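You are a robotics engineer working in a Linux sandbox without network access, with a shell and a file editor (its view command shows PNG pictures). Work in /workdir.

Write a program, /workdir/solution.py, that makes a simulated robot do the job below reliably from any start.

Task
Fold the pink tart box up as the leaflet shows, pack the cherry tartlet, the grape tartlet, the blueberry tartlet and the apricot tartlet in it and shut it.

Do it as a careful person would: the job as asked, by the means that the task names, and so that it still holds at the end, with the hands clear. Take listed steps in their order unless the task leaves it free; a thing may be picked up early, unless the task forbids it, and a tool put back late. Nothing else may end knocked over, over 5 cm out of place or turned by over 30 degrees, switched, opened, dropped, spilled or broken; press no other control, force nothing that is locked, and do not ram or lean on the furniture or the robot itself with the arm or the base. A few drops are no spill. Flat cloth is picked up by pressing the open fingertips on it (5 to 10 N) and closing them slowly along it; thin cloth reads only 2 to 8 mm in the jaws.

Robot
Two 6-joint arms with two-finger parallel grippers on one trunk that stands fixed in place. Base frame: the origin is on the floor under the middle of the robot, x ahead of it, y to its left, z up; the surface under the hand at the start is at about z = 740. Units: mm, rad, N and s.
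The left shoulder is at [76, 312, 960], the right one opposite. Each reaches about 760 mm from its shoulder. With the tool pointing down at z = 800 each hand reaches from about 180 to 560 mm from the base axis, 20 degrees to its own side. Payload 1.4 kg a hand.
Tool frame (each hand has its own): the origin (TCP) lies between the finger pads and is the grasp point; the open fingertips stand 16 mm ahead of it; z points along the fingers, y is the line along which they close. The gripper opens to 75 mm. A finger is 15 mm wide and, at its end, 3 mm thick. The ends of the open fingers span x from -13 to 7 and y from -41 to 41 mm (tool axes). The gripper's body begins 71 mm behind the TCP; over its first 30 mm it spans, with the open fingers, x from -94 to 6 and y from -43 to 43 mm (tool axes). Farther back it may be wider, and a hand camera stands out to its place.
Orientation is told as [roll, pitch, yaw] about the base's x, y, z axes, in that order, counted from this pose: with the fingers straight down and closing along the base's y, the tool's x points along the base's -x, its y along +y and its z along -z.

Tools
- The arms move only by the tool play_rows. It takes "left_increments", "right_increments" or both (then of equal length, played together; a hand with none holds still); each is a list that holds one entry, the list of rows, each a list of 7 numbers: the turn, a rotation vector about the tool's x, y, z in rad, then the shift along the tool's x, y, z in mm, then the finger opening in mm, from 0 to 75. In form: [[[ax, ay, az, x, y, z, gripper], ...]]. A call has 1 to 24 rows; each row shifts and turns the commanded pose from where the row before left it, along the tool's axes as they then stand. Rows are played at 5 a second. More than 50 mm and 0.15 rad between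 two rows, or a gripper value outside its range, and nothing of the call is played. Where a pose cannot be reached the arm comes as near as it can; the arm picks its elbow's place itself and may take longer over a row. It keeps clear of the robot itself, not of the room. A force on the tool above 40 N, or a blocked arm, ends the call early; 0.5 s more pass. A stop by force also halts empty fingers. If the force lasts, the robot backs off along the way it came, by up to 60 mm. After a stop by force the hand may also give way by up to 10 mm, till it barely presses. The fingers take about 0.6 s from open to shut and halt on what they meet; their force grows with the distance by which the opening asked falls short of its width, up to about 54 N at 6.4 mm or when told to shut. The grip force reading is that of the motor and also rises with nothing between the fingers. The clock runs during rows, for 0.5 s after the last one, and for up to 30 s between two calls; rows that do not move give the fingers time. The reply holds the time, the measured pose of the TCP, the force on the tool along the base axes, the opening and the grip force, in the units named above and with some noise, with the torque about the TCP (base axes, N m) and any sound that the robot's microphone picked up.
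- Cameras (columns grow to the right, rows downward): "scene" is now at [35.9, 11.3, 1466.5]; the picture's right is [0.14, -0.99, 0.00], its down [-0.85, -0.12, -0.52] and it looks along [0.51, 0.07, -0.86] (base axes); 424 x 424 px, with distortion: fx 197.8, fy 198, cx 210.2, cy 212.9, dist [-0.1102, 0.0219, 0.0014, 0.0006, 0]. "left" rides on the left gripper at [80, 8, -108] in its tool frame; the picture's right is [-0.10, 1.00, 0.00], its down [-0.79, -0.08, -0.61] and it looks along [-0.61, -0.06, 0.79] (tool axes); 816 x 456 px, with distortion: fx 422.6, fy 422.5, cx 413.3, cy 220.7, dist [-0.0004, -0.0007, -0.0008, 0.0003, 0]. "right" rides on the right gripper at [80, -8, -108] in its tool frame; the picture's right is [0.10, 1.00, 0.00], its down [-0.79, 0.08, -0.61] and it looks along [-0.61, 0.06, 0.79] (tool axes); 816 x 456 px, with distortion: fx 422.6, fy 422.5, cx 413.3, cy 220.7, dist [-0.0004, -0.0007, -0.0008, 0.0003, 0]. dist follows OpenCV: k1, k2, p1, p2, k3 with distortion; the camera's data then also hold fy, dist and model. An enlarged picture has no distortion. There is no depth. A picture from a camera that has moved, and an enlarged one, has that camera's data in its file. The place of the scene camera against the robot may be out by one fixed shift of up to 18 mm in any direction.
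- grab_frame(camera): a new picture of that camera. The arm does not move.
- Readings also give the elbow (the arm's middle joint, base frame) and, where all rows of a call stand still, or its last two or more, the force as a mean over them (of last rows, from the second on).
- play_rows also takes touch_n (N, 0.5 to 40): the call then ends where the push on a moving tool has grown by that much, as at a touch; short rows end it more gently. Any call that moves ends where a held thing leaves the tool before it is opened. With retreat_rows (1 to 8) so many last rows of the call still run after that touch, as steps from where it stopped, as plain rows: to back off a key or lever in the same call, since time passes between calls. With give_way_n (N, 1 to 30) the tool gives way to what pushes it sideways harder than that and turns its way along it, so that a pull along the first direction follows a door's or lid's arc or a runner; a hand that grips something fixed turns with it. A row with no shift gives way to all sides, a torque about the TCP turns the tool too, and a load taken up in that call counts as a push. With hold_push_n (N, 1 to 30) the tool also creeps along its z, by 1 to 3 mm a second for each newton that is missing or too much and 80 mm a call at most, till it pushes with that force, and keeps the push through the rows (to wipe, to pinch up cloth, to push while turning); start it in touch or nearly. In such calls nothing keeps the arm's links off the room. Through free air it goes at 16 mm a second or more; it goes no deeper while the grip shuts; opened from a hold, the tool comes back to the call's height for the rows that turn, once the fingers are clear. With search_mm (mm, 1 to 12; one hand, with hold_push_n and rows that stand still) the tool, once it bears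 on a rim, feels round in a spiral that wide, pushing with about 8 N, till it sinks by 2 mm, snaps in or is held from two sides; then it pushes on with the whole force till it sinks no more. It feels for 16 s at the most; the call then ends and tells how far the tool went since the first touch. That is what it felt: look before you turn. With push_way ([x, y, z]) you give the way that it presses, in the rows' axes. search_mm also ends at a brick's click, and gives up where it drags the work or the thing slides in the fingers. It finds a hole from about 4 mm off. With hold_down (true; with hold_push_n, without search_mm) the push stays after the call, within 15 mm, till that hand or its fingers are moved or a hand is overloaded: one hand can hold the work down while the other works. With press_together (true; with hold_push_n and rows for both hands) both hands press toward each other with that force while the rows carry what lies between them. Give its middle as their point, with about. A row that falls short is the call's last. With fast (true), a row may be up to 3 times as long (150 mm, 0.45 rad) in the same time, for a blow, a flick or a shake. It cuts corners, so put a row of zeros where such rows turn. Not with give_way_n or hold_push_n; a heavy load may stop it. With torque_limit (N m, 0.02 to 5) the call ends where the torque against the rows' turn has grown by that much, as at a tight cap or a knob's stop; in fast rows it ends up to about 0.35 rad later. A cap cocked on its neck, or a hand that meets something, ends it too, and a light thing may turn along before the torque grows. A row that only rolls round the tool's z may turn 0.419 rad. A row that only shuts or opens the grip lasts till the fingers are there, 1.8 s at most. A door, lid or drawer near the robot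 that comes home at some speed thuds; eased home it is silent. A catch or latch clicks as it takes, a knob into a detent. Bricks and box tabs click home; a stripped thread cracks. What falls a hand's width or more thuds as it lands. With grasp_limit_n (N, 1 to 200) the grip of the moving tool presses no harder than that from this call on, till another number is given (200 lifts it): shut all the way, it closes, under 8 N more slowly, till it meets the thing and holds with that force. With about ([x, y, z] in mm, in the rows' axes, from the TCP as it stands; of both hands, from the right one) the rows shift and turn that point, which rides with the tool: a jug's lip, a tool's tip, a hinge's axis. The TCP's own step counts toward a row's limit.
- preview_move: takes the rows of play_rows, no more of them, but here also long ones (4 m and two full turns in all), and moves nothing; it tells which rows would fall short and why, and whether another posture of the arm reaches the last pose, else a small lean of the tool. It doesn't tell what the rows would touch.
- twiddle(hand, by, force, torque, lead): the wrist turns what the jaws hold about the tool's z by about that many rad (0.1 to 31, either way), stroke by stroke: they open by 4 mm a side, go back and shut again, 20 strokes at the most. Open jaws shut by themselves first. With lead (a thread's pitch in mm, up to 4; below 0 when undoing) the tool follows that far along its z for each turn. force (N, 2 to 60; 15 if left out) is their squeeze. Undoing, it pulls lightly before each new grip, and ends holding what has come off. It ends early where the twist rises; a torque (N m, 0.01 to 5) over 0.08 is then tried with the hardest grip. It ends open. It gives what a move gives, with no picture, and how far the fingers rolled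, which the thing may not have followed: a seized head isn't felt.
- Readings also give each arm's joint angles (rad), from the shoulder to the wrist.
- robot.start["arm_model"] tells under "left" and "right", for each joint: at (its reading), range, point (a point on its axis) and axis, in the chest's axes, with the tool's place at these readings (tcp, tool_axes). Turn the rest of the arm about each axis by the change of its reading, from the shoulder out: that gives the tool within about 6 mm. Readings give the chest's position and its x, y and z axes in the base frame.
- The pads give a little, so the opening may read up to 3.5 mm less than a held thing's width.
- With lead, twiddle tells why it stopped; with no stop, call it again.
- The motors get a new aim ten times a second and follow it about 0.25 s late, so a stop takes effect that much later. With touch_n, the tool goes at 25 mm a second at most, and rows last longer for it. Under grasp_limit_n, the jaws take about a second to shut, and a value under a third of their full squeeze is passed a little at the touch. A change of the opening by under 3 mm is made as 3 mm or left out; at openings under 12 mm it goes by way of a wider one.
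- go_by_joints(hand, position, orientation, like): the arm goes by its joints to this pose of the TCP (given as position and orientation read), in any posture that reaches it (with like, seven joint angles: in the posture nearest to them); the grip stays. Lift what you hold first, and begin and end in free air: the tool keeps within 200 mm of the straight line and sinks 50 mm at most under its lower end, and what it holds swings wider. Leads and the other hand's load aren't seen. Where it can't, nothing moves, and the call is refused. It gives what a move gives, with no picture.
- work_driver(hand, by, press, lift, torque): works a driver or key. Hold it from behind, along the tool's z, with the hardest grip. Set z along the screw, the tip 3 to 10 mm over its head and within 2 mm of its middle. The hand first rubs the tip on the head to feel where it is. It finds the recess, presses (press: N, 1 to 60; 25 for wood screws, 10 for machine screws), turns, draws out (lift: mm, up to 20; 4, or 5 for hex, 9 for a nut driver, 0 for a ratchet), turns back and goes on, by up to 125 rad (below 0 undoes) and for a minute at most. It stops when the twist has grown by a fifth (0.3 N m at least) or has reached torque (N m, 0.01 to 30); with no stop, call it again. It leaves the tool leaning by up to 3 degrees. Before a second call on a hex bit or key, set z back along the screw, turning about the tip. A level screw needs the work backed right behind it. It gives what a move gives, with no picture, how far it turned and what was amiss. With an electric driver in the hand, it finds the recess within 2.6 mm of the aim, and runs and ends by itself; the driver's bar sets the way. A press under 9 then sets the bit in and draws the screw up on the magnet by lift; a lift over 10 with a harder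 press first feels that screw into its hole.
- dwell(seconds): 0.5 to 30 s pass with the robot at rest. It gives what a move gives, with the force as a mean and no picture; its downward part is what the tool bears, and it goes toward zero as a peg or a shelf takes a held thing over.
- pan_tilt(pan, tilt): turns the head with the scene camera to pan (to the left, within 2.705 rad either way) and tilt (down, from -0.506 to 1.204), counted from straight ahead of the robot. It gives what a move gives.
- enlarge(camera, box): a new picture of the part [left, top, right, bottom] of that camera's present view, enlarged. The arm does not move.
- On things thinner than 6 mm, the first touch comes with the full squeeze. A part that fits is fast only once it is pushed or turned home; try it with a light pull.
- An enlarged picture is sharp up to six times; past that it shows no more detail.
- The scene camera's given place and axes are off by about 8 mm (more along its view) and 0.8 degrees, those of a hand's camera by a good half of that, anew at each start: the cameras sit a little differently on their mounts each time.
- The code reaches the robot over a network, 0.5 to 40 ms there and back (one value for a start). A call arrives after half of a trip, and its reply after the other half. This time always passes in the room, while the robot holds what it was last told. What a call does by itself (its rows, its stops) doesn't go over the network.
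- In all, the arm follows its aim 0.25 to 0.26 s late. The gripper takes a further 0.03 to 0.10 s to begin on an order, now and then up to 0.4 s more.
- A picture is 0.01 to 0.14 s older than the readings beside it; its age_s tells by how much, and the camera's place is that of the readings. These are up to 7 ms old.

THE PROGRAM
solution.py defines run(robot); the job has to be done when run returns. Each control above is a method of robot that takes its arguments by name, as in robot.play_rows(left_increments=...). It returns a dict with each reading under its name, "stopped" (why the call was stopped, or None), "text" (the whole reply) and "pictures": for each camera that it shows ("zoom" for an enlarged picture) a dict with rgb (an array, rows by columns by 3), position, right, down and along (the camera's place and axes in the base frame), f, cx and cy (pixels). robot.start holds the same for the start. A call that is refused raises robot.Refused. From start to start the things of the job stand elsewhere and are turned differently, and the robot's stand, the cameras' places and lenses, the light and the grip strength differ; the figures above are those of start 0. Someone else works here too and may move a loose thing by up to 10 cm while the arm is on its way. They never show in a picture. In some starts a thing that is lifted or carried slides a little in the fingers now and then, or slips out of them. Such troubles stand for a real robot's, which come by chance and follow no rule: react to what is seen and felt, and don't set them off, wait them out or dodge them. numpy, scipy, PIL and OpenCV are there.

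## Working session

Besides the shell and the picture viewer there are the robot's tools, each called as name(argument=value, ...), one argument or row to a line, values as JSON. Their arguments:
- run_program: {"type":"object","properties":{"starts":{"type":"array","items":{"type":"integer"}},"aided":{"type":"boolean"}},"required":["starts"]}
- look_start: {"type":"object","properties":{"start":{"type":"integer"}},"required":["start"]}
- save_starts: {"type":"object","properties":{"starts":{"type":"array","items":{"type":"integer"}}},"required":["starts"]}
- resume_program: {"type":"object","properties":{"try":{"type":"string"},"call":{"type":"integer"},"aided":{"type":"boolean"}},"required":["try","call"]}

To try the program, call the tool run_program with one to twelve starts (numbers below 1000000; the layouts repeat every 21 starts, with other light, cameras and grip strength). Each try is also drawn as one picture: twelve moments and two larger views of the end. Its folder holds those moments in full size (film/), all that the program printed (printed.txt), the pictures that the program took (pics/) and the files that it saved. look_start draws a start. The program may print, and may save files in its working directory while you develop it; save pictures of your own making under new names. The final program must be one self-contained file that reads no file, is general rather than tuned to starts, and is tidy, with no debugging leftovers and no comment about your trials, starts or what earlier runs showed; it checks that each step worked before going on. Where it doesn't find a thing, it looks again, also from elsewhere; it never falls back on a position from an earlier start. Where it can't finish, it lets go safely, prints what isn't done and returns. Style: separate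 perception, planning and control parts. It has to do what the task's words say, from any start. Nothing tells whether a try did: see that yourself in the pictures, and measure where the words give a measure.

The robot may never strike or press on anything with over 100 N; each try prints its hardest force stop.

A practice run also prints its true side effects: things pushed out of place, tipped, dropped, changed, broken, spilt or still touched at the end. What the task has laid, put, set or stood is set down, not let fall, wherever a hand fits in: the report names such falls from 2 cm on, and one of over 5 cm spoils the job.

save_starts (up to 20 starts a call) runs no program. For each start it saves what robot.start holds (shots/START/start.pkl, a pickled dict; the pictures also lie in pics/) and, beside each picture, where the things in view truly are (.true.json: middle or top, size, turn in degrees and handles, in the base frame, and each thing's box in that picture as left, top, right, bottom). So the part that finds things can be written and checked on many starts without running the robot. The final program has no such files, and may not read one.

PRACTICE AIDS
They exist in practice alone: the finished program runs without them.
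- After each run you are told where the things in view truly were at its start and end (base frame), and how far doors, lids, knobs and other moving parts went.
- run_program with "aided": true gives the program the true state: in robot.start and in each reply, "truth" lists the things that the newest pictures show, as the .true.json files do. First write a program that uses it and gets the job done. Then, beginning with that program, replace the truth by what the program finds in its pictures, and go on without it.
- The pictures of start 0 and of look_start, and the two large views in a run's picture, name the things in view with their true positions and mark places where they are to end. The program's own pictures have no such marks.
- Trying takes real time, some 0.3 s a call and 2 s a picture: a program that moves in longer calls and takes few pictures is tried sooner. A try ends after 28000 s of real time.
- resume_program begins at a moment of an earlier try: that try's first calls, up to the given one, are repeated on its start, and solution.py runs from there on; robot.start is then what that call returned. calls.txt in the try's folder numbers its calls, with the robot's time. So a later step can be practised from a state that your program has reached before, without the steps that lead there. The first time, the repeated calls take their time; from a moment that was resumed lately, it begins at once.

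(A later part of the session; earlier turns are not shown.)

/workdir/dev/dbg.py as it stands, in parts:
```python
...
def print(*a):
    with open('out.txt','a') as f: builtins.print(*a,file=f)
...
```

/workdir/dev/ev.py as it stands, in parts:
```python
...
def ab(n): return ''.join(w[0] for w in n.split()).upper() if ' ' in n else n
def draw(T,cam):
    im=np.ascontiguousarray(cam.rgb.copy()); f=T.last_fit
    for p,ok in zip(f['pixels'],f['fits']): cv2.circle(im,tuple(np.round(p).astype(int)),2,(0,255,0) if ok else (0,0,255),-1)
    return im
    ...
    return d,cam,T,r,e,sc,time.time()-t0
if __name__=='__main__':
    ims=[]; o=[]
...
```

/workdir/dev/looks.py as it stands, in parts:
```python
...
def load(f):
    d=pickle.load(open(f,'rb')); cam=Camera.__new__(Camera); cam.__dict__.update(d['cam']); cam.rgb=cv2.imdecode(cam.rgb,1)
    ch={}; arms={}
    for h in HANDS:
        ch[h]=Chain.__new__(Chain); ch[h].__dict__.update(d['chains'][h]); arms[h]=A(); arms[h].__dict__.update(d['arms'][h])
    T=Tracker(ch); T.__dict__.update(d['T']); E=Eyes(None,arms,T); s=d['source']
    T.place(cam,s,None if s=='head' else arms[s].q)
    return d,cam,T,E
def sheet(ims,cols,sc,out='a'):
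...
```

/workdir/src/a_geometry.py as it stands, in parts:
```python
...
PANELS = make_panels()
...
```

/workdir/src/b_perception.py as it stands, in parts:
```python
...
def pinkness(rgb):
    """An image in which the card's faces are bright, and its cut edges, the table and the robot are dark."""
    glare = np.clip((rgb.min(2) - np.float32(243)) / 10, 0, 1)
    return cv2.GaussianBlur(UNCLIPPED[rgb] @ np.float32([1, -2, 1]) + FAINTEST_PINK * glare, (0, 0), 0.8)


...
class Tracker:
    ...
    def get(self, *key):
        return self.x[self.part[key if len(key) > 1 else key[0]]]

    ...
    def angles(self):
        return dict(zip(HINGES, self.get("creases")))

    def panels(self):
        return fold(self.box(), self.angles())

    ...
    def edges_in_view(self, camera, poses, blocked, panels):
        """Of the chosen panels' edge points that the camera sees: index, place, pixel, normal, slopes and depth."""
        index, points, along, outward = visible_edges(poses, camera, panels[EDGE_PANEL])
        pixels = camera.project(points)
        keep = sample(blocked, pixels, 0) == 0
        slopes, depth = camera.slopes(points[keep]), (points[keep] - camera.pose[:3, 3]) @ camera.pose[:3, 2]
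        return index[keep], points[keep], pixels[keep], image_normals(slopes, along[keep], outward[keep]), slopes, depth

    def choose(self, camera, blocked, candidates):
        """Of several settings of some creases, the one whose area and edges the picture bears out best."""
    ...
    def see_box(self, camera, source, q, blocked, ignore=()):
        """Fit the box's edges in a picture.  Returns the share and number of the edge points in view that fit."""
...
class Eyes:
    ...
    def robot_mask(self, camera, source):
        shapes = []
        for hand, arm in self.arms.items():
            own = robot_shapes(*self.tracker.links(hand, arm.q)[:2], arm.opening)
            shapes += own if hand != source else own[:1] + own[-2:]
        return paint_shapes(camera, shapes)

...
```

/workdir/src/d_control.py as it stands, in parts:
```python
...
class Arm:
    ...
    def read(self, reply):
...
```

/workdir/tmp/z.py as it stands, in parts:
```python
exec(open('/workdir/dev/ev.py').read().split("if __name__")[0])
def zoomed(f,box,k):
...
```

View /workdir/tmp/a.png

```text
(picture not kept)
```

```bash
cd /workdir && cat src/e_job.py | sed -n 1,330p
```

```text
# ======================================================================================
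# The job
# ======================================================================================

PARKED = {hand: pose(turn([0, -0.1, 0]) @ POINTING_DOWN, (230, s * 430, 950)) for hand, s in (("left", 1), ("right", -1))}
VIEWS = {"right": [((-90, -60, 190), (0.2, 0.05, -1), (-1, 0, 0)), ((-60, -60, 100), (0.1, 0.1, -1), (-1, 0, 0)),
                   ((-40, 0, 70), (0.3, 0.2, -1), (-0.3, -1, 0)), ((-60, -20, 70), (0.1, 0.3, -1), (-0.5, 1, 0))],
         "left": [((-70, 120, 190), (0.3, -0.4, -1), (-1, 0.3, 0)), ((-40, 100, 100), (0.3, -0.3, -1), (-1, 0.3, 0)),
                  ((-40, 70, 70), (0.3, -0.5, -1), (0, 1, 0)), ((-60, 80, 70), (0.4, -0.3, -1), (-1, -0.4, 0))]}
WORK_PLACE, PACKING_PLACE = (397, -188), (380, -125)
SURVEYS = [at_tartlet(vec(*place), lean, heading) for place, lean, heading in (
    ((265, 240, 990), -0.05, 0), ((400, 150, 930), 0, -0.3), ((400, 320, 930), 0, 0), ((330, 40, 900), 0, -0.7))]


def settings(creases, low, high):
    """Candidate angles of creases that bend alike."""
    return [dict.fromkeys(creases, angle) for angle in np.arange(low, high, 0.035 / len(creases))]


class Job:
    def __init__(self, robot):
        self.motion = Motion(robot)
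        self.arms, self.tracker = self.motion.arms, self.motion.tracker
        self.eyes = Eyes(robot, self.arms, self.tracker)
        self.loose, self.packed = {}, {}

    def at(self, place, z, x, point=TIP):
        return pointing(self.tracker.box(), place, z, x, point)

    def angle(self, *creases):
        return sum(self.tracker.angles()[crease] for crease in creases)

    def park(self, hand):
        if np.linalg.norm(self.motion.aim(hand)[:3, 3] - PARKED[hand][:3, 3]) > 50:
            self.motion.travel(hand, PARKED[hand])

    def recover(self, hand):
        """After a move that was cut short: let go, rise, and make the commanded pose known again."""
        self.motion.get_clear(hand, min(WIDEST, self.arms[hand].opening + 20))

    # ---- getting ready ----

    def find_box(self):
        for hand in HANDS:
            self.motion.jump(hand, self.motion.posture(hand, PARKED[hand]))
        for point in ((400, -40), (400, -300), (400, 300)):
            self.eyes.turn_head(point)
            if self.eyes.see_blank():
                return
        raise Failed("the flat box was not found")

    def calibrate(self, hand):
        """Learn an arm's errors from several views of the box."""
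        for k, view in enumerate(VIEWS[hand]):
            self.motion.travel(hand, self.at(*view), WIDEST)
            self.eyes.look(hand) if k else self.eyes.check_mount(hand)

    def is_near(self, goal, within):
        return max(np.linalg.norm(self.tracker.box()[:2, 3] - goal), 180 * abs(self.tracker.get("box")[5])) < within

    def slide_blank(self, goal, within=10):
        """Draw the flat box over the table by two fingertips pressed on its base."""
        motion = self.motion
        for attempt in range(6):
            if self.is_near(goal, within * (1 if attempt < 3 else 2)):
                return
            way, twist = vec(*goal, TABLE) - self.tracker.box()[:3, 3], np.clip(-self.tracker.get("box")[5], -0.5, 0.5)
            first, above = (self.at((0, -62, z), -EZ, -EX) for z in (3, 14))
            last = pose(position=1.25 * way + 4 * unit(way)) @ turn_about(self.tracker.box()[:3, 3], EZ * twist) @ first
            motion.travel("right", above, WIDEST)
            motion.move("right", Step(first, speed=30), Step(first, push=-8 * EZ, rows=3),
                        Step(first, push=4 * unit(way) - 9 * EZ), Step(last, push=5 * unit(way) - 9 * EZ, speed=70, rows=2))
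            self.let_go("right")
            self.park("right")
            if not self.eyes.see_blank():
                break
        raise Failed("the box could not be drawn into reach")

    def move_box(self, goal, within):
        """Move the box by one of its raised side walls."""
        motion = self.motion
        for attempt in range(4):
            if self.is_near(goal, within * (1 if attempt < 2 else 2)):
                return
            self.park("left")
            box, there = self.tracker.box(), pose(position=(*goal, TABLE))
            self.grip_side("near side" if box[0, 3] > 370 else "far side", np.pi / 2, 10)
            tool = there @ np.linalg.inv(box) @ motion.aim("right")
            motion.move("right", Step(tool, speed=60))
            motion.settle("right", tool, 2)
            self.leave_side()
            way, twist = (there - box)[:2, 3], -self.tracker.get("box")[5]
            self.tracker.box_may_move(3 + 0.1 * np.linalg.norm(way), 0.04 + 0.2 * abs(twist), (*way, twist))
            motion.travel("right", self.at(*VIEWS["right"][0]), WIDEST)
            self.eyes.look("right")
        raise Failed("the box could not be moved into reach")

    # ---- folding with one hand ----

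    def pinch_side(self, crease, along):
        """Which way round the right hand stands at a crease, and how far it can tilt there."""
        def room(tool):
            q = self.motion.posture("right", tool)
            return -1 if q is None else self.arms["right"].chain.margin(q)

        pinches = [Pinch(self.tracker.panels(), crease, along, side) for side in (1, -1)]
        pinch = max(pinches, key=lambda pinch: min(room(pinch.tool(0, WIDEST, -22, 78)), room(pinch.tool(0.45, 55, -32, 3))))
        steps = {tilt: pinch.step(tilt, 45, -32, press=21) for tilt in np.arange(0.4, 0.85, 0.02)}
        tilts = [tilt for tilt, step in steps.items() if room(step.tool) > 0.13
                 and (tilt < 0.47 or self.arms["right"].effort(self.motion.posture("right", step.tool), step.push) < 1.12)]
        if not tilts:
            raise Failed(f"the {crease} is out of reach")
        return pinch.side, tilts[-1]

    def prise(self, pinch, width, steepest, hooked):
        """Pinch a flat panel by its edge against a fingertip near its crease, and tilt it up before it can creep out.

        That fingertip holds by friction, or is hooked into the crease.
        """
        motion, arm, press, top = self.motion, self.arms["right"], 24, min(steepest, 0.75)
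        opening = min(WIDEST, width + 17)
        motion.move("right", pinch.step(-0.05, opening, -11, 14, speed=60), pinch.step(-0.06, opening, -11, 2, speed=20),
                    pinch.step(-0.06, opening, -11, press=press, moment=-0.3, rows=3))
        motion.move("right", pinch.step(-0.06, width + 6, -8, press=press, moment=-0.3, grip=0, rows=8), grasp_limit_n=19)
        if hooked and arm.opening > width - 1:
            x = self.foot_at(pinch) + arm.opening - width
            motion.move("right", pinch.step(-0.06, width - 2, x, press=11, moment=-0.3, grip=width - 6, rows=3),
                        pinch.step(-0.06, width - 2, x, press=21, moment=-0.3, grip=width - 6, rows=3), grasp_limit_n=25)
        opening, x = arm.opening, self.foot_at(pinch)
        motion.move("right", self.eased(pinch, top, opening, x, 4, 22, grip=opening - 12, rows=round(top / 0.125)), grasp_limit_n=19)
        self.leave(pinch, top, x, 19)

    def eased(self, pinch, *place, **more):
        """A step whose push leans outwards as far as is needed for the wrist to bear it."""
        steps = [pinch.step(*place, **more, outwards=force) for force in np.arange(0, 3.1, 0.5)]
        q = self.motion.posture("right", steps[0].tool)
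        return next((step for step in steps if q is None or self.arms["right"].effort(q, step.push) < 1), steps[-1])

    def foot_at(self, pinch):
        return apply(np.linalg.inv(pinch.frame) @ self.motion.tool("right"), pinch.foot(self.arms["right"].opening))[0]

    def tilt_up(self, pinch, width, rest, bend, steepest):
        """Take a low panel lightly by its edge and tilt it up, while the jaws follow it, but not beyond a bend.

        The stroke is brisk, for the fingertips creep on the card; under a light grip the jaws follow but slowly.
        """
        motion, arm, press, foot = self.motion, self.arms["right"], 20, widest_foot(width, rest)
        force, closing = (4.5, 1.15) if rest < 0.5 else (8.5, 3.5)
        motion.move("right", *self.descent(pinch, LEVEL, foot), pinch.step(LEVEL, WIDEST, -foot, press=press, rows=3))
        motion.move("right", pinch.step(LEVEL, WIDEST - 5, -foot, press=press, grip=WIDEST - 22, rows=6), grasp_limit_n=force)
        x, tilt, opening, steps = self.foot_at(pinch), LEVEL, arm.opening, []
        for tilt, gap in plan_tilt(width, rest, opening - width * np.cos(rest), steepest):
            least = width * np.cos(min(bend, 2.3) - tilt) - x * np.cos(tilt)
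            rows, opening = max(2, round((opening - gap) / closing)), gap
            steps.append(self.eased(pinch, tilt, max(gap, least), x + 4 * tilt, press=press + 3 * tilt, grip=max(gap - 12, least), rows=rows))
        motion.move("right", *steps)
        motion.call("dwell", seconds=1.5)
        self.leave(pinch, tilt, self.foot_at(pinch), press)

    def fold_over(self, pinch, crease, width, rest, bend, steepest):
        """Take a panel that stands well off the table, and fold it as far towards a bend as the hand can."""
        motion, press, foot = self.motion, 18, widest_foot(width, rest)
        motion.move("right", *self.descent(pinch, LEVEL, foot), pinch.step(LEVEL, WIDEST, -foot, press=press, rows=3))
        rows = plan_fold(width, rest, foot, bend, steepest)
        motion.move("right", *(pinch.step(tilt, gap, -foot, press=press, grip=grip,
                                          moment=crease_moment(crease, angle, rest) * (1 + foot * np.cos(angle) / lever))
                               for (tilt, gap, angle, lever), grip in zip(rows[1:], in_steps([row[1] for row in rows[1:]], WIDEST))),
                    grasp_limit_n=200)
        motion.call("dwell", seconds=4)
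        back = [pinch.step(tilt, gap + 6, -foot, press=press) for tilt, gap, angle, _ in rows[-2::-2] if angle > 1.9]
        if back:
            motion.move("right", *back)
        self.leave(pinch, rows[-1][0] if not back else 0.5, -foot, press)

    def descent(self, pinch, tilt, foot):
        return [pinch.step(tilt, WIDEST, 5 - foot, 18, speed=70), pinch.step(tilt, WIDEST, 3 - foot, 9, speed=30),
                pinch.step(tilt, WIDEST, -foot, 3, speed=20)]

    def ascent(self, pinch, tilt, x):
        return [pinch.step(tilt, WIDEST, x, 6, rows=2), pinch.step(tilt, WIDEST, x + 3, 16), pinch.step(0, WIDEST, x + 3, 70, speed=120)]

    def leave(self, pinch, tilt, x, press):
        """Let a panel spring back while the foot still holds the card down, then rise."""
        opening = self.arms["right"].opening
        self.motion.move("right", pinch.step(tilt, opening + 6, x, press=press, grip=min(WIDEST, opening + 16), rows=2),
                         pinch.step(tilt / 2, WIDEST, x, press=press, rows=3), *self.ascent(pinch, tilt / 2, x), grasp_limit_n=200)

    def crease(self, creases, along, width, wanted, enough, loose=False):
        """Bend a panel in stages until it rests at about the wanted angle.  A loose box is drawn back when it has strayed."""
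        candidates, crease = (), creases[0]
        for stroke in range(18):
            if loose:
                self.move_box(WORK_PLACE, 26)
            side, steepest = self.pinch_side(crease, along)
            self.motion.travel("right", Pinch(self.tracker.panels(), crease, along, side).tool(0, WIDEST, -22, 78), WIDEST)
            self.eyes.look("right", candidates)
            rest, pinch = self.angle(*creases), Pinch(self.tracker.panels(), crease, along, side)
            if rest > enough:
                return
            try:
                if rest < 0.14:
                    self.prise(pinch, width, steepest, rest > 0.06 or stroke % 3 == 0)
                elif rest < 0.75:
                    self.tilt_up(pinch, width, rest, bend_for(wanted - 0.12), steepest)
                else:
                    self.fold_over(pinch, crease, width, rest, bend_for(wanted - 0.12), steepest)
            except Failed as trouble:
                print(f"{crease}: {trouble}")
                self.recover("right")
            self.tracker.box_may_move(6, 0.04)
            candidates = settings(creases, rest / len(creases) - 0.2, 2.1 / len(creases))
        raise Failed(f"the {crease} does not stay up")

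    # ---- folding with both hands ----

    def placed(self, place, rotation, point=TIP):
        return self.tracker.box() @ pose(rotation, np.asarray(place, float) - rotation @ point)

    def hold(self, hand, place, rotation):
        """Press the card onto the table with shut fingers."""
        above, down = (self.placed((*place, z), rotation) for z in (16, 3))
        self.motion.travel(hand, above, 0)
        self.motion.move(hand, Step(down, speed=30), Step(down, push=-20 * EZ, rows=4))

    def let_go(self, hand):
        tool = self.motion.tool(hand)
        self.motion.move(hand, Step(pose(position=EZ * 3) @ tool, rows=3), Step(pose(position=EZ * 75) @ tool))

    def press_side(self, side, rotation):
        """Sweep a raised side wall over with the right hand's shut fingers and press its crease."""
        motion, outward = self.motion, np.sign(PANELS[side].middle[0]) * EX
        motion.travel("right", self.placed((HALF_WIDTH + 50) * outward + (0, -20, 75), rotation), 0)
        self.eyes.look("right")
        steps = plan_sweep(self.tracker.box(), self.tracker.angles(), [side], ((HALF_WIDTH + 37) * outward[0], -20), lambda _: rotation, 2.78)
        first = self.shifted(steps[0].tool, 10 * outward)
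        motion.move("right", Step(self.shifted(first, 40 * EZ)), Step(first, speed=70))
        reached = motion.follow("right", steps, 24, 4)
        motion.call("dwell", seconds=4)
        motion.retrace("right", steps[-9:len(reached)])
        tool = motion.aim("right")
        motion.move("right", Step(self.shifted(tool, 14 * outward)), Step(self.shifted(tool, 20 * outward + 50 * EZ)))
        self.eyes.look("right", settings([side], 1.0, 1.9))

    def side_pose(self, side, angle, along, height=14):
        return astride(self.tracker.box(), side, angle, along, height, -0.3, 1)

    def grip_side(self, side, angle, along):
        """Take a side wall between the right hand's jaws and hold it at an angle."""
        self.motion.travel("right", self.side_pose(side, angle, along, 75), 50)
        self.motion.move("right", Step(self.side_pose(side, angle, along), speed=70))
        self.motion.settle("right", self.side_pose(side, angle, along), 2)
        self.motion.squeeze("right", 0, 30, 7)
        self.tracker.expect(side, angle, 0.05)
        self.tracker.box_may_move(3, 0.03)

    def leave_side(self):
        tool = self.motion.aim("right")
        self.motion.move("right", Step(tool, rows=2))
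        self.motion.squeeze("right", 40)
        self.motion.move("right", Step(pose(position=EZ * 70) @ tool))

    def turn_ear(self, hand, ear, rotation):
        motion, candidates = self.motion, ()
        for _ in range(4):
            motion.travel(hand, plan_ear(self.tracker.box(), self.tracker.angles(), ear, rotation, 2.65)[0][0].tool, 0)
            self.eyes.look(hand, candidates)
            if self.angle(ear) > 1.2:
                return
            approach, push, leave = plan_ear(self.tracker.box(), self.tracker.angles(), ear, rotation, 2.65)
            motion.move(hand, *approach)
            motion.follow(hand, push, 10)
            motion.call("dwell", seconds=3)
            motion.move(hand, *leave)
            self.tracker.box_may_move(2, 0.02)
            candidates = settings([ear], self.angle(ear) - 0.2, 1.9)
        raise Failed(f"the {ear} does not stay in")

    def shifted(self, tool, way):
        """A pose moved by a way that is told in box axes."""
        return pose(position=self.tracker.box()[:3, :3] @ way) @ tool

    def look_at_start(self, hand, plan, above=70):
        """Look from above the start of a plan, and plan anew."""
        self.motion.travel(hand, self.shifted(plan()[0].tool, EZ * above), plan()[0].opening)
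        self.eyes.look(hand)
        return plan()

    def back_out(self, steps):
        """Take the left hand back through steps and away from the front wall."""
        self.motion.retrace("left", steps)
        tool = self.motion.aim("left")
        self.motion.move("left", Step(self.shifted(tool, vec(0, 50, 3))), Step(self.shifted(tool, vec(0, 50, 80))))

    def raise_front(self):
        """The right hand lifts the box by a side wall, so that the left one gets under the inner wall's end."""
        motion = self.motion
        self.grip_side("near side", np.pi / 2, 0)
        steps = self.look_at_start("left", lambda: plan_raise(self.tracker.box(), self.tracker.angles(), 1.5))
        low = motion.aim("right")
        motion.move("left", steps[0])
        motion.move("right", Step(pose(position=EZ * 64) @ low, speed=60))
        motion.follow("left", steps[1:3], 10, 3)
        motion.move("right", Step(low, speed=60), Step(low, push=-12 * EZ, rows=3))
        motion.follow("left", steps[3:-1], 10)
        motion.follow("left", steps[-1:], 10, 3)
        motion.call("dwell", seconds=3)
        tool = motion.aim("left")
        motion.move("left", Step(self.shifted(tool, vec(0, 50, -10))), Step(self.shifted(tool, vec(20, 130, -10))))
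        self.leave_side()
        self.eyes.look("left", settings(["front"], 0, 1.2))

    def seat_tabs(self, hand):
        """Squeeze the doubled front wall flat and stroke it downwards, till the tabs click into their slots."""
        motion, arm = self.motion, self.arms[hand]

        def at_height(height):
            return pose(position=EZ * (TABLE + height - apply(motion.tool(hand), TIP)[2])) @ motion.tool(hand)

        for attempt in range(3):
            if attempt:
                motion.squeeze(hand, 16)
                motion.follow(hand, [Step(at_height(21), speed=30)], 6, 3)
            for force in (12, 22, 35, 50):
                motion.squeeze(hand, 0, force, 6)
                print('squeeze', force, arm.opening, arm.grip_force, self.R.tr(True))
                if arm.opening < 11:
                    break
            motion.squeeze(hand, 0, 5, 4)
```

```bash
cd /workdir && cat > tmp/y.py <<'EOF'
exec(open('/workdir/dev/ev.py').read().split("if __name__")[0])
d,cam,T,E=load('/workdir/runs/067_start6/look0471.pkl'); c=d['candidates']; s=d['source']; q=E.arms[s].q
bl=E.robot_mask(cam,s); ims=[]
tb=d['box']; print(T.get('box')[[0,1,5]]-[*tb['centre'][:2],np.radians(tb['yaw']%360-180)]-d['job']['gauge'],{ab(k):(round(np.degrees(v)),d['truth'][k]) for k,v in T.angles().items()})
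def model(T,cam):
    im=np.ascontiguousarray(cam.rgb.copy())
    i,p,px,n,sl,de=T.edges_in_view(cam,T.panels(),bl,np.ones(len(PANELS),bool))
    for x in px: cv2.circle(im,tuple(np.round(x).astype(int)),2,(0,255,255),-1)
    return im
ims.append(('prior',model(T,cam)))
print(T.see_box(cam,s,q,bl,ignore=c[0]),T.get('box')); ims.append(('first',draw(T,cam)))
print(T.choose(cam,bl,c),T.last_scores.round())
ims.append(('pink',np.clip(pinkness(cam.rgb)*2+60,0,255).astype(np.uint8))); ims.append(('mask',bl*200))
sheet(ims,2,0.9)
EOF
python3 tmp/y.py
```

```text
[10.   -2.    0.05] {'front': (90, 89.4), 'rim': (90, 90.1), 'inner': (89, 89.1), 'back': (0, 0.0), 'lid': (0, 0.0), 'flap': (0, 0.1), 'FS': (90, 89.5), 'FFE': (89, 89.6), 'FBE': (92, 92.0), 'FW': (14, 16.6), 'NS': (90, 90.5), 'NFE': (90, 89.6), 'NBE': (86, 86.0), 'NW': (96, 96.1)}
(np.float64(0.2391304347826087), np.int64(11)) [ 414.13 -190.58  740.      0.     -0.      0.02]
{'far wing': np.float64(1.4025159459298888)} [-82. -83. -84. -91. -92. -93. -93. -93. -87. -87. -86. -85. -85. -83. -81. -80. -78. -76. -75. -72. -69. -66. -62. -58. -55. -52. -46. -42. -37. -33. -27. -23. -16. -12.  -7.  -0.   8.  17.  22.
  26.  21.  15.   2. -10. -11.  -5. -25. -26. -19. -19. -19. -19. -19. -18. -19. -19. -19. -19. -19.]
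```

View /workdir/tmp/a.png

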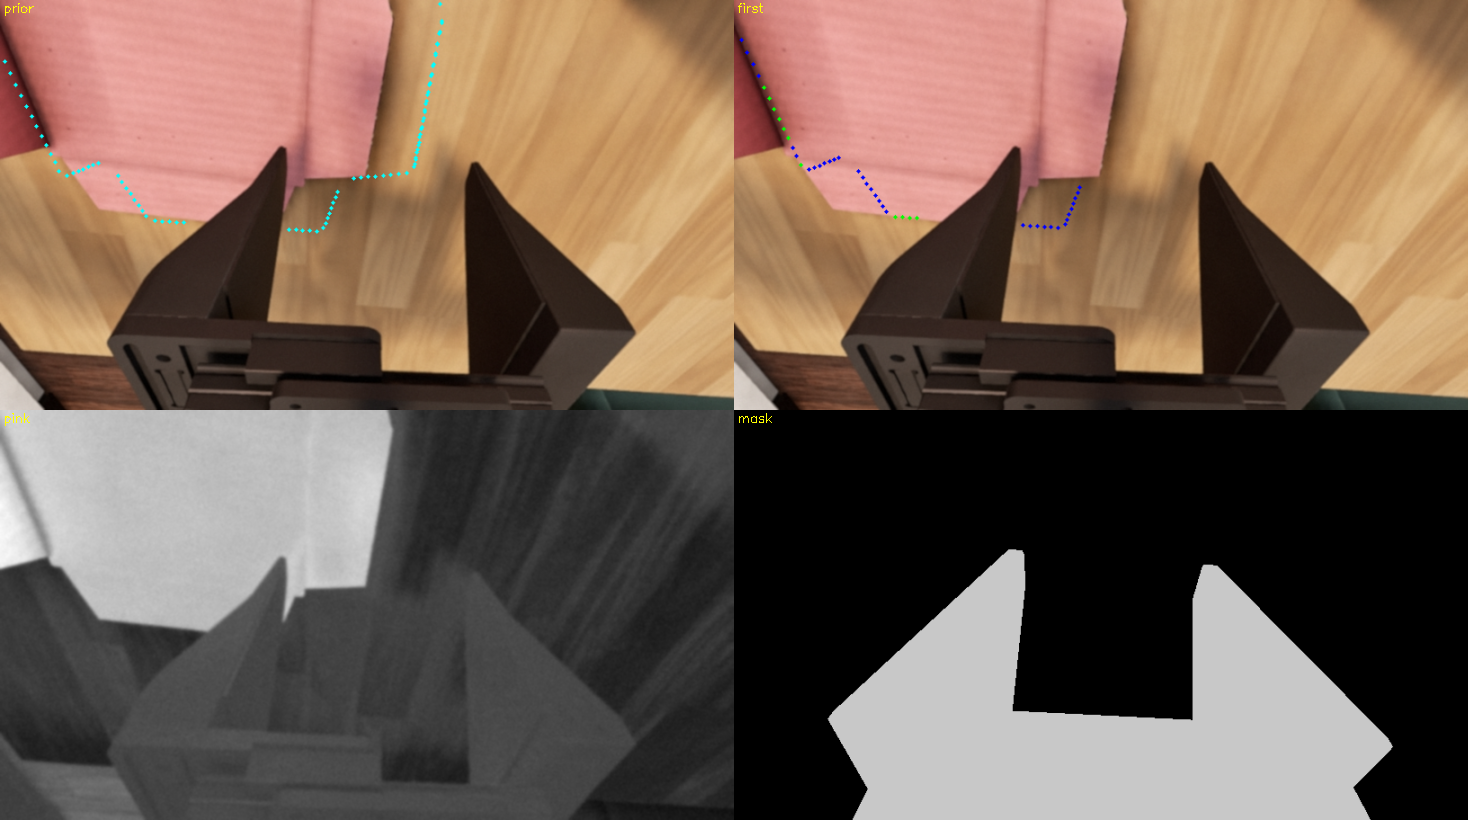

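```bash
cd /workdir && sed -n 331,600p src/e_job.py; cat dev/e.py
```

```text
            if arm.grip_force > 17:
                motion.squeeze(hand, 13)
                motion.squeeze(hand, 0, 12, 6)
            with contextlib.suppress(Failed):
                motion.move(hand, Step(motion.tool(hand), push=-10 * EZ, rows=2), *[Step(at_height(9), push=-(18 + 2 * attempt) * EZ, rows=3)] * 2)
            motion.move(hand, Step(motion.tool(hand), push=-6 * EZ, rows=2))
            if motion.clicks:
                break
        motion.squeeze(hand, 30)

    def roll_front(self):
        motion = self.motion
        self.hold("right", (0, -35), leaning(-0.35))
        steps = self.look_at_start("left", lambda: plan_roll(self.tracker.box(), self.tracker.angles()))
        motion.move("left", Step(steps[0].tool, speed=60))
        reached = motion.follow("left", steps, 12, 7)
        if len(reached) == len(steps):
            self.seat_tabs("left")
            motion.move("left", Step(self.placed((0, 83, 12), leaning(0, 0.4)), rows=2), Step(self.placed((0, 83, 80), leaning(0, 0.4))))
            self.let_go("right")
        else:
            self.back_out(steps[len(reached) // 2:len(reached) + 1])
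        self.eyes.look("left")

    def press_rim(self):
        """Press the rim down with both fingertips, so that the tabs go home."""
        motion = self.motion
        for attempt in range(3):
            if attempt:
                motion.travel("right", self.placed((0, 83, 75), leaning(0)), 45)
                motion.move("right", Step(self.placed((0, 83, 25), leaning(0)), speed=60))
                self.seat_tabs("right")
            motion.travel("right", self.at((0, 80, 106), -EZ, -EY, TIP * EZ), WIDEST)
            self.eyes.look("right")
            above, down = (self.at((0, 80, z), -EZ, -EY, TIP * EZ) for z in (62, 52))
            motion.move("right", Step(above, speed=70))
            motion.settle("right", above)
            for force in (10, 20, 28):
                motion.move("right", Step(down, push=-force * EZ, rows=4))
                if motion.clicks and force > 10:
                    break
            self.let_go("right")
            if motion.clicks:
                return
        raise Failed("the front wall's tabs do not click home")

    def carry_lid(self):
        """Swing the lid and the back wall up by the far wing."""
        motion = self.motion
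        steps = self.look_at_start("right", lambda: plan_carry(self.tracker.box(), self.tracker.angles(), 1.35, 0.2), 60)
        motion.move("right", Step(steps[0].tool, 30, speed=60))
        motion.settle("right", steps[0].tool)
        motion.squeeze("right", 0, 14, 6)
        for step in steps[1:]:
            try:
                motion.follow("right", [step], 12)
            except Failed as trouble:
                print(trouble)
        motion.call("dwell", seconds=3)
        motion.retrace("right", steps[8:])
        motion.squeeze("right", 16)
        tool = motion.aim("right")
        motion.move("right", Step(tool @ pose(position=-60 * EZ)))
        self.eyes.look("right", settings(["back"], 0.2, 1.2))

    # ---- packing ----

    def see_tartlets(self, middle, span, with_box=False):
        """Look for tartlets with the left hand's camera.  Those in the box are noted in its axes."""
        found = self.eyes.see_tartlets(middle, span, with_box)
        for kind, rim in found.items():
            self.loose.pop(kind, None)
            self.packed.pop(kind, None)
            inside = apply(np.linalg.inv(self.tracker.box()), rim)
            if np.abs(inside[:2]).max() < HALF_WIDTH - 20:
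                self.packed[kind] = inside
            else:
                self.loose[kind] = rim
        return found

    def search_for(self, kind):
        for view in (*SURVEYS, viewing(apply(self.tracker.box(), (0, 0, 70)), 0.5, -0.9)):
            self.motion.travel("left", view, WIDEST, 110)
            if kind in self.see_tartlets(vec(420, 100), 400):
                return
        raise Failed(f"the {kind} tartlet was not found")

    def ways_to(self, rim, lean, opening, kind):
        """For each heading at which the left hand can lean so over a tartlet: the room that it has there."""
        chain, poses = self.arms["left"].chain, self.tracker.panels()
        rims = {**self.loose, **{other: apply(poses["base"], place) for other, place in self.packed.items()}}
        others = [place for other, place in rims.items() if other != kind]
        straight, ways = np.arctan2(*(rim - chain.points[0])[1::-1]), {}
        for offset in np.arange(-1.2, 1.21, 0.15):
            postures = [self.motion.posture("left", at_tartlet(rim, lean, straight + offset, above)) for above in (0, CARRIED)]
            if all(q is not None and chain.margin(q) > 0.12 and q[2] > 0.45 for q in postures):
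                room = room_around(at_tartlet(rim, lean, straight + offset), opening, poses, others)
                ways[straight + offset] = min(room, 10) - abs(offset)
        return ways

    def choose_grasp(self, kind, goal):
        """The hand's lean, and its headings when it takes a tartlet and when it sets it down."""
        choices = []
        for lean in np.arange(0, 0.66, 0.08):
            ways = self.ways_to(self.loose[kind], lean, 70, kind), self.ways_to(goal, lean, RELEASED, kind)
            if all(ways):
                choices.append((min(max(way.values()) for way in ways) - 4 * lean, lean, *(max(way, key=way.get) for way in ways)))
        if not choices:
            raise Failed(f"the {kind} tartlet is out of reach")
        print('  grasp', kind, np.round(max(choices), 2))
        return max(choices)[1:]

    def take_tartlet(self, kind, lean, heading):
        """Returns whether the tartlet was where it had been seen, and is now held."""
        motion, arm, expected = self.motion, self.arms["left"], self.loose.pop(kind)
        motion.travel("left", viewing(expected, lean, heading), WIDEST)
        for above, span, within in ((24, 140, 25), (0, 60, 8)):
            if kind not in self.see_tartlets(expected, span) or np.linalg.norm(self.loose[kind][:2] - expected[:2]) > within:
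                return False
            expected = self.loose[kind]
            motion.move("left", Step(at_tartlet(expected, lean, heading, above), 72, speed=50))
            motion.settle("left", at_tartlet(expected, lean, heading, above), 1.5, 2)
        motion.squeeze("left", RELEASED)
        for above in (0, 2.5, 5):
            if above:
                motion.move("left", Step(at_tartlet(expected, lean, heading, above), rows=2))
            for _ in range(5):
                before = arm.opening
                motion.squeeze("left", 0, GENTLE, 7)
                if before - arm.opening < 0.7:
                    break
            print('  held', arm.opening, arm.grip_force, self.R.tart(kind))
            if arm.opening < 47.5:
                break
        del self.loose[kind]
        return 36 < arm.opening < 50

    def set_down_tartlet(self, kind, place, lean, heading):
        motion = self.motion

        def over_place(above):
            return at_tartlet(apply(self.tracker.box(), (*place, CARD + TART_HEIGHT)), lean, heading, above)

        lifted, hover = pose(position=EZ * 34) @ motion.aim("left"), over_place(CARRIED)
        way = np.linalg.norm((hover - lifted)[:2, 3])
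        motion.move("left", Step(lifted, speed=50), Step(pose(position=-EZ * 10) @ blend(lifted, hover, max(1 - 170 / way, 0)), speed=110),
                    Step(pose(position=EZ * 4) @ blend(hover, pose(lifted[:3, :3], (*lifted[:2, 3], hover[2, 3])), min(130 / way, 1))), Step(hover, speed=80))
        if self.arms["left"].opening < 36:
            raise Failed("it slipped out of the fingers")
        self.eyes.look("left")
        print('  over', self.R.tart(kind))
        motion.move("left", Step(over_place(24), speed=50))
        motion.settle("left", over_place(24), 1.5, 3)
        motion.move("left", Step(over_place(1), speed=30))
        motion.settle("left", over_place(-1), 2, 2)
        print('  down', self.R.tart(kind))
        motion.squeeze("left", RELEASED, GENTLE, 4)
        rim = apply(self.tracker.box(), (*place, CARD + TART_HEIGHT))
        motion.move("left", Step(over_place(25), speed=40), Step(over_place(55), speed=70),
                    Step(viewing(rim + 10 * EZ, lean, heading), WIDEST), grasp_limit_n=200)
        self.see_tartlets(self.tracker.box()[:3, 3], 110, with_box=True)
        print('  set', self.R.tart(kind))

    def pack(self, kind, place):
        for _ in range(6):
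            if kind not in self.loose and kind not in self.packed:
                self.search_for(kind)
            if kind in self.packed:
                return
            lean, taking, setting = self.choose_grasp(kind, apply(self.tracker.box(), (*place, CARD + TART_HEIGHT)))
            try:
                if self.take_tartlet(kind, lean, taking):
                    self.set_down_tartlet(kind, place, lean, setting)
                else:
                    self.motion.squeeze("left", 72)
            except Failed as trouble:
                print(f"{kind} tartlet: {trouble}")
                self.loose.pop(kind, None)
                self.recover("left")
        raise Failed(f"the {kind} tartlet is not in the box")

    # ---- shutting ----

    def clamp_box(self):
        """Take the near side wall between the left hand's jaws and press the box onto the table by it."""
        motion = self.motion

        def tool():
            return astride(self.tracker.box(), "near side", np.pi / 2, 40, 33, 0.9, 1)

        motion.travel("left", self.shifted(tool(), vec(0, 25, 45)), 26)
        self.eyes.look("left")
        motion.move("left", Step(tool(), speed=60))
        motion.settle("left", tool(), 2)
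        motion.squeeze("left", 0, 25, 6)
        motion.move("left", Step(tool(), push=-7 * EZ, rows=3))

    def unclamp_box(self):
        motion, tool = self.motion, self.motion.tool("left")
        motion.move("left", Step(tool, rows=3))
        motion.squeeze("left", 20)
        motion.move("left", Step(self.shifted(tool, vec(0, 25, 28))), Step(self.shifted(tool, vec(0, 110, 40))),
                    Step(self.placed((0, 170, 110), leaning(0.95))))

    def lower_lid(self):
        motion = self.motion
        self.clamp_box()
        steps = plan_lower(self.tracker.box(), self.tracker.angles())
        motion.travel("right", self.shifted(steps[0].tool, vec(0, -35, 0)), 0, 190)
        reached = motion.follow("right", steps[:14], 10)
        self.unclamp_box()
        if len(reached + motion.follow("right", steps[len(reached):], 10)) < len(steps):
            raise Failed("the lid does not come down")
        self.tracker.expect("back", 1.53, 0.04)
        self.tracker.expect("lid", 1.22, 0.04)
        self.tracker.box_may_move(6, 0.04, (0, 3, 0))
        self.eyes.look("left")

    def lid_rise(self, lever):
        """How steeply the lid slopes up under the right hand's fingers."""
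        level = on_lid(self.tracker.box(), self.tracker.angles(), 0, lever).tool
        return np.arcsin(np.clip((apply(self.motion.tool("right"), TIP) - apply(level, TIP))[2] / lever, -1, 1))

    def tuck_flap(self):
        motion, rise, lever = self.motion, 0.43, 100
        for deeper in (0, 3, -2, 6):
            motion.follow("right", [on_lid(self.tracker.box(), self.tracker.angles(), rise, lever)], 6, 2.5)
            self.tracker.expect("lid", np.pi / 2 - self.lid_rise(lever), 0.04)
            first = plan_tuck(self.tracker.box(), self.tracker.angles(), rise, lever, deeper)[0][0][0]
            motion.move("left", Step(self.shifted(first.tool, vec(0, 30, 0)), 60))
            self.eyes.look("left")
            bending, lowering = plan_tuck(self.tracker.box(), self.tracker.angles(), rise, lever, deeper)
            motion.follow_both(bending, 8, 3.5)
            for left, right in lowering:
                motion.play({"left": motion.track_of("left", [left]), "right": motion.track_of("right", [right])}, trimmed=["left"])
                slope = self.lid_rise(lever)
                if slope < 0.225:
                    break
            print('slope', slope)
            motion.move("right", on_lid(self.tracker.box(), self.tracker.angles(), slope, lever, 3))
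            motion.move("left", Step(self.shifted(left.tool, vec(0, 60, 10)), rows=4))
            self.tracker.box_may_move(3, 0.02)
            if slope < 0.235:
                return
        raise Failed("the lid's flap does not go in")

    def press_lid(self):
        motion = self.motion
        steps = [on_lid(self.tracker.box(), self.tracker.angles(), rise, 100, 4) for rise in (0.12, 0.05, -0.02, -0.06)]
        motion.follow("right", steps, 8, 2.5)
        motion.call("dwell", seconds=5)
        motion.move("right", Step(self.shifted(steps[-1].tool, 3 * EZ), rows=3), Step(self.shifted(steps[-1].tool, vec(0, -90, 110))))
        motion.call("dwell", seconds=5)
        self.tracker.expect("lid", np.pi / 2, 0.04)
        self.tracker.expect("flap", np.pi / 2, 0.04)
        self.eyes.look("left")
def prep(J):
    J.find_box(); J.calibrate('right')
    if type(J.R.r).__name__=='Fake': J.tracker.x[J.tracker.part['box'][:2]]=[397,-188]
    J.slide_blank(WORK_PLACE); J.park('right'); J.calibrate('left')
def sides(J):
    J.R.verbose=True
    J.hold('left',(0,168),leaning(0.5))
    for s in ('near','far'): J.crease([s+' side'],0,48.8,1.63,1.1)
    J.let_go('left')
def sides2(J):
    J.R.verbose=True
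    J.park('right'); J.hold('left',(0,60),leaning(0.55,0.2))
    for s,rot in (('near',leaning(-0.15,0.2,-1.2)),('far',leaning(-0.2,0.15))):
        for _ in range(3):
            if J.angle(s+' side')<0.9: J.crease([s+' side'],0,48.8,1.63,1.1)
            if J.angle(s+' side')<1.5: J.press_side(s+' side',rot)
        if J.angle(s+' side')<1.45: raise Failed('side')
    J.let_go('left'); J.park('left')
def ears(J):
    J.R.verbose=True; J.move_box(WORK_PLACE,22)
    for s,rot in (('far',leaning(0.55,0.35)),('near',leaning(0.5,0,-0.6))):
        J.grip_side(s+' side',1.5,-45); J.turn_ear('left',s+' front ear',lambda a: rot); J.leave_side(); J.tracker.expect(s+' side',1.55,0.06)
def pre(J):
    J.R.verbose=True
    for _ in range(3):
        if J.angle('front')<0.65: J.raise_front()
def roll(J):
    J.R.verbose=True; J.roll_front()
    if J.R.ang('inner')<70 and type(J.R.r).__name__!='Fake': raise Failed('roll')
def rim(J):
    J.R.verbose=True; J.park('left'); J.press_rim()
def bears(J):
    J.R.verbose=True; J.park('right'); J.hold('left',(0,12),leaning(0.48,0.2))
    for s,rot in (('near',leaning(-0.3,0,-0.8)),('far',leaning(-0.4,0.2))): J.turn_ear('right',s+' back ear',lambda a: rot)
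def wings(J):
    J.let_go('left')
    J.R.verbose=True
    for s in ('near','far'): J.crease([s+' wing'],-230,41.3,1.7,1.55,True)
def flap(J):
    J.crease(['flap'],-25,41.5,1.12,0.92,True)
    if STOP: raise Failed('stop')
def carry(J):
    J.move_box(WORK_PLACE,28); J.hold('left',(-10,15),leaning(0.5,0.5,-0.8)); J.carry_lid()
def near(J):
    J.R.verbose=True; J.let_go('left'); J.park('left'); J.move_box(PACKING_PLACE,14); J.park('right')
def pack(J):
    J.R.verbose=True
    for k,p in zip(TARTLETS,PLACES): J.pack(k,p)
def lower(J):
    J.R.verbose=True; J.lower_lid()
def tuck(J):
    J.R.verbose=True; J.tuck_flap()
def press(J):
    J.R.verbose=True; J.press_lid()
STAGES=[prep,sides,sides2,ears,pre,roll,rim,bears,wings,flap,carry,near,pack,lower,tuck,press]
def exp(J,n):
    for k in range(getattr(J,'stage',0),len(STAGES)):
        STAGES[k](J); J.stage=k+1; mark(J,STAGES[k].__name__)
STOP=True
```

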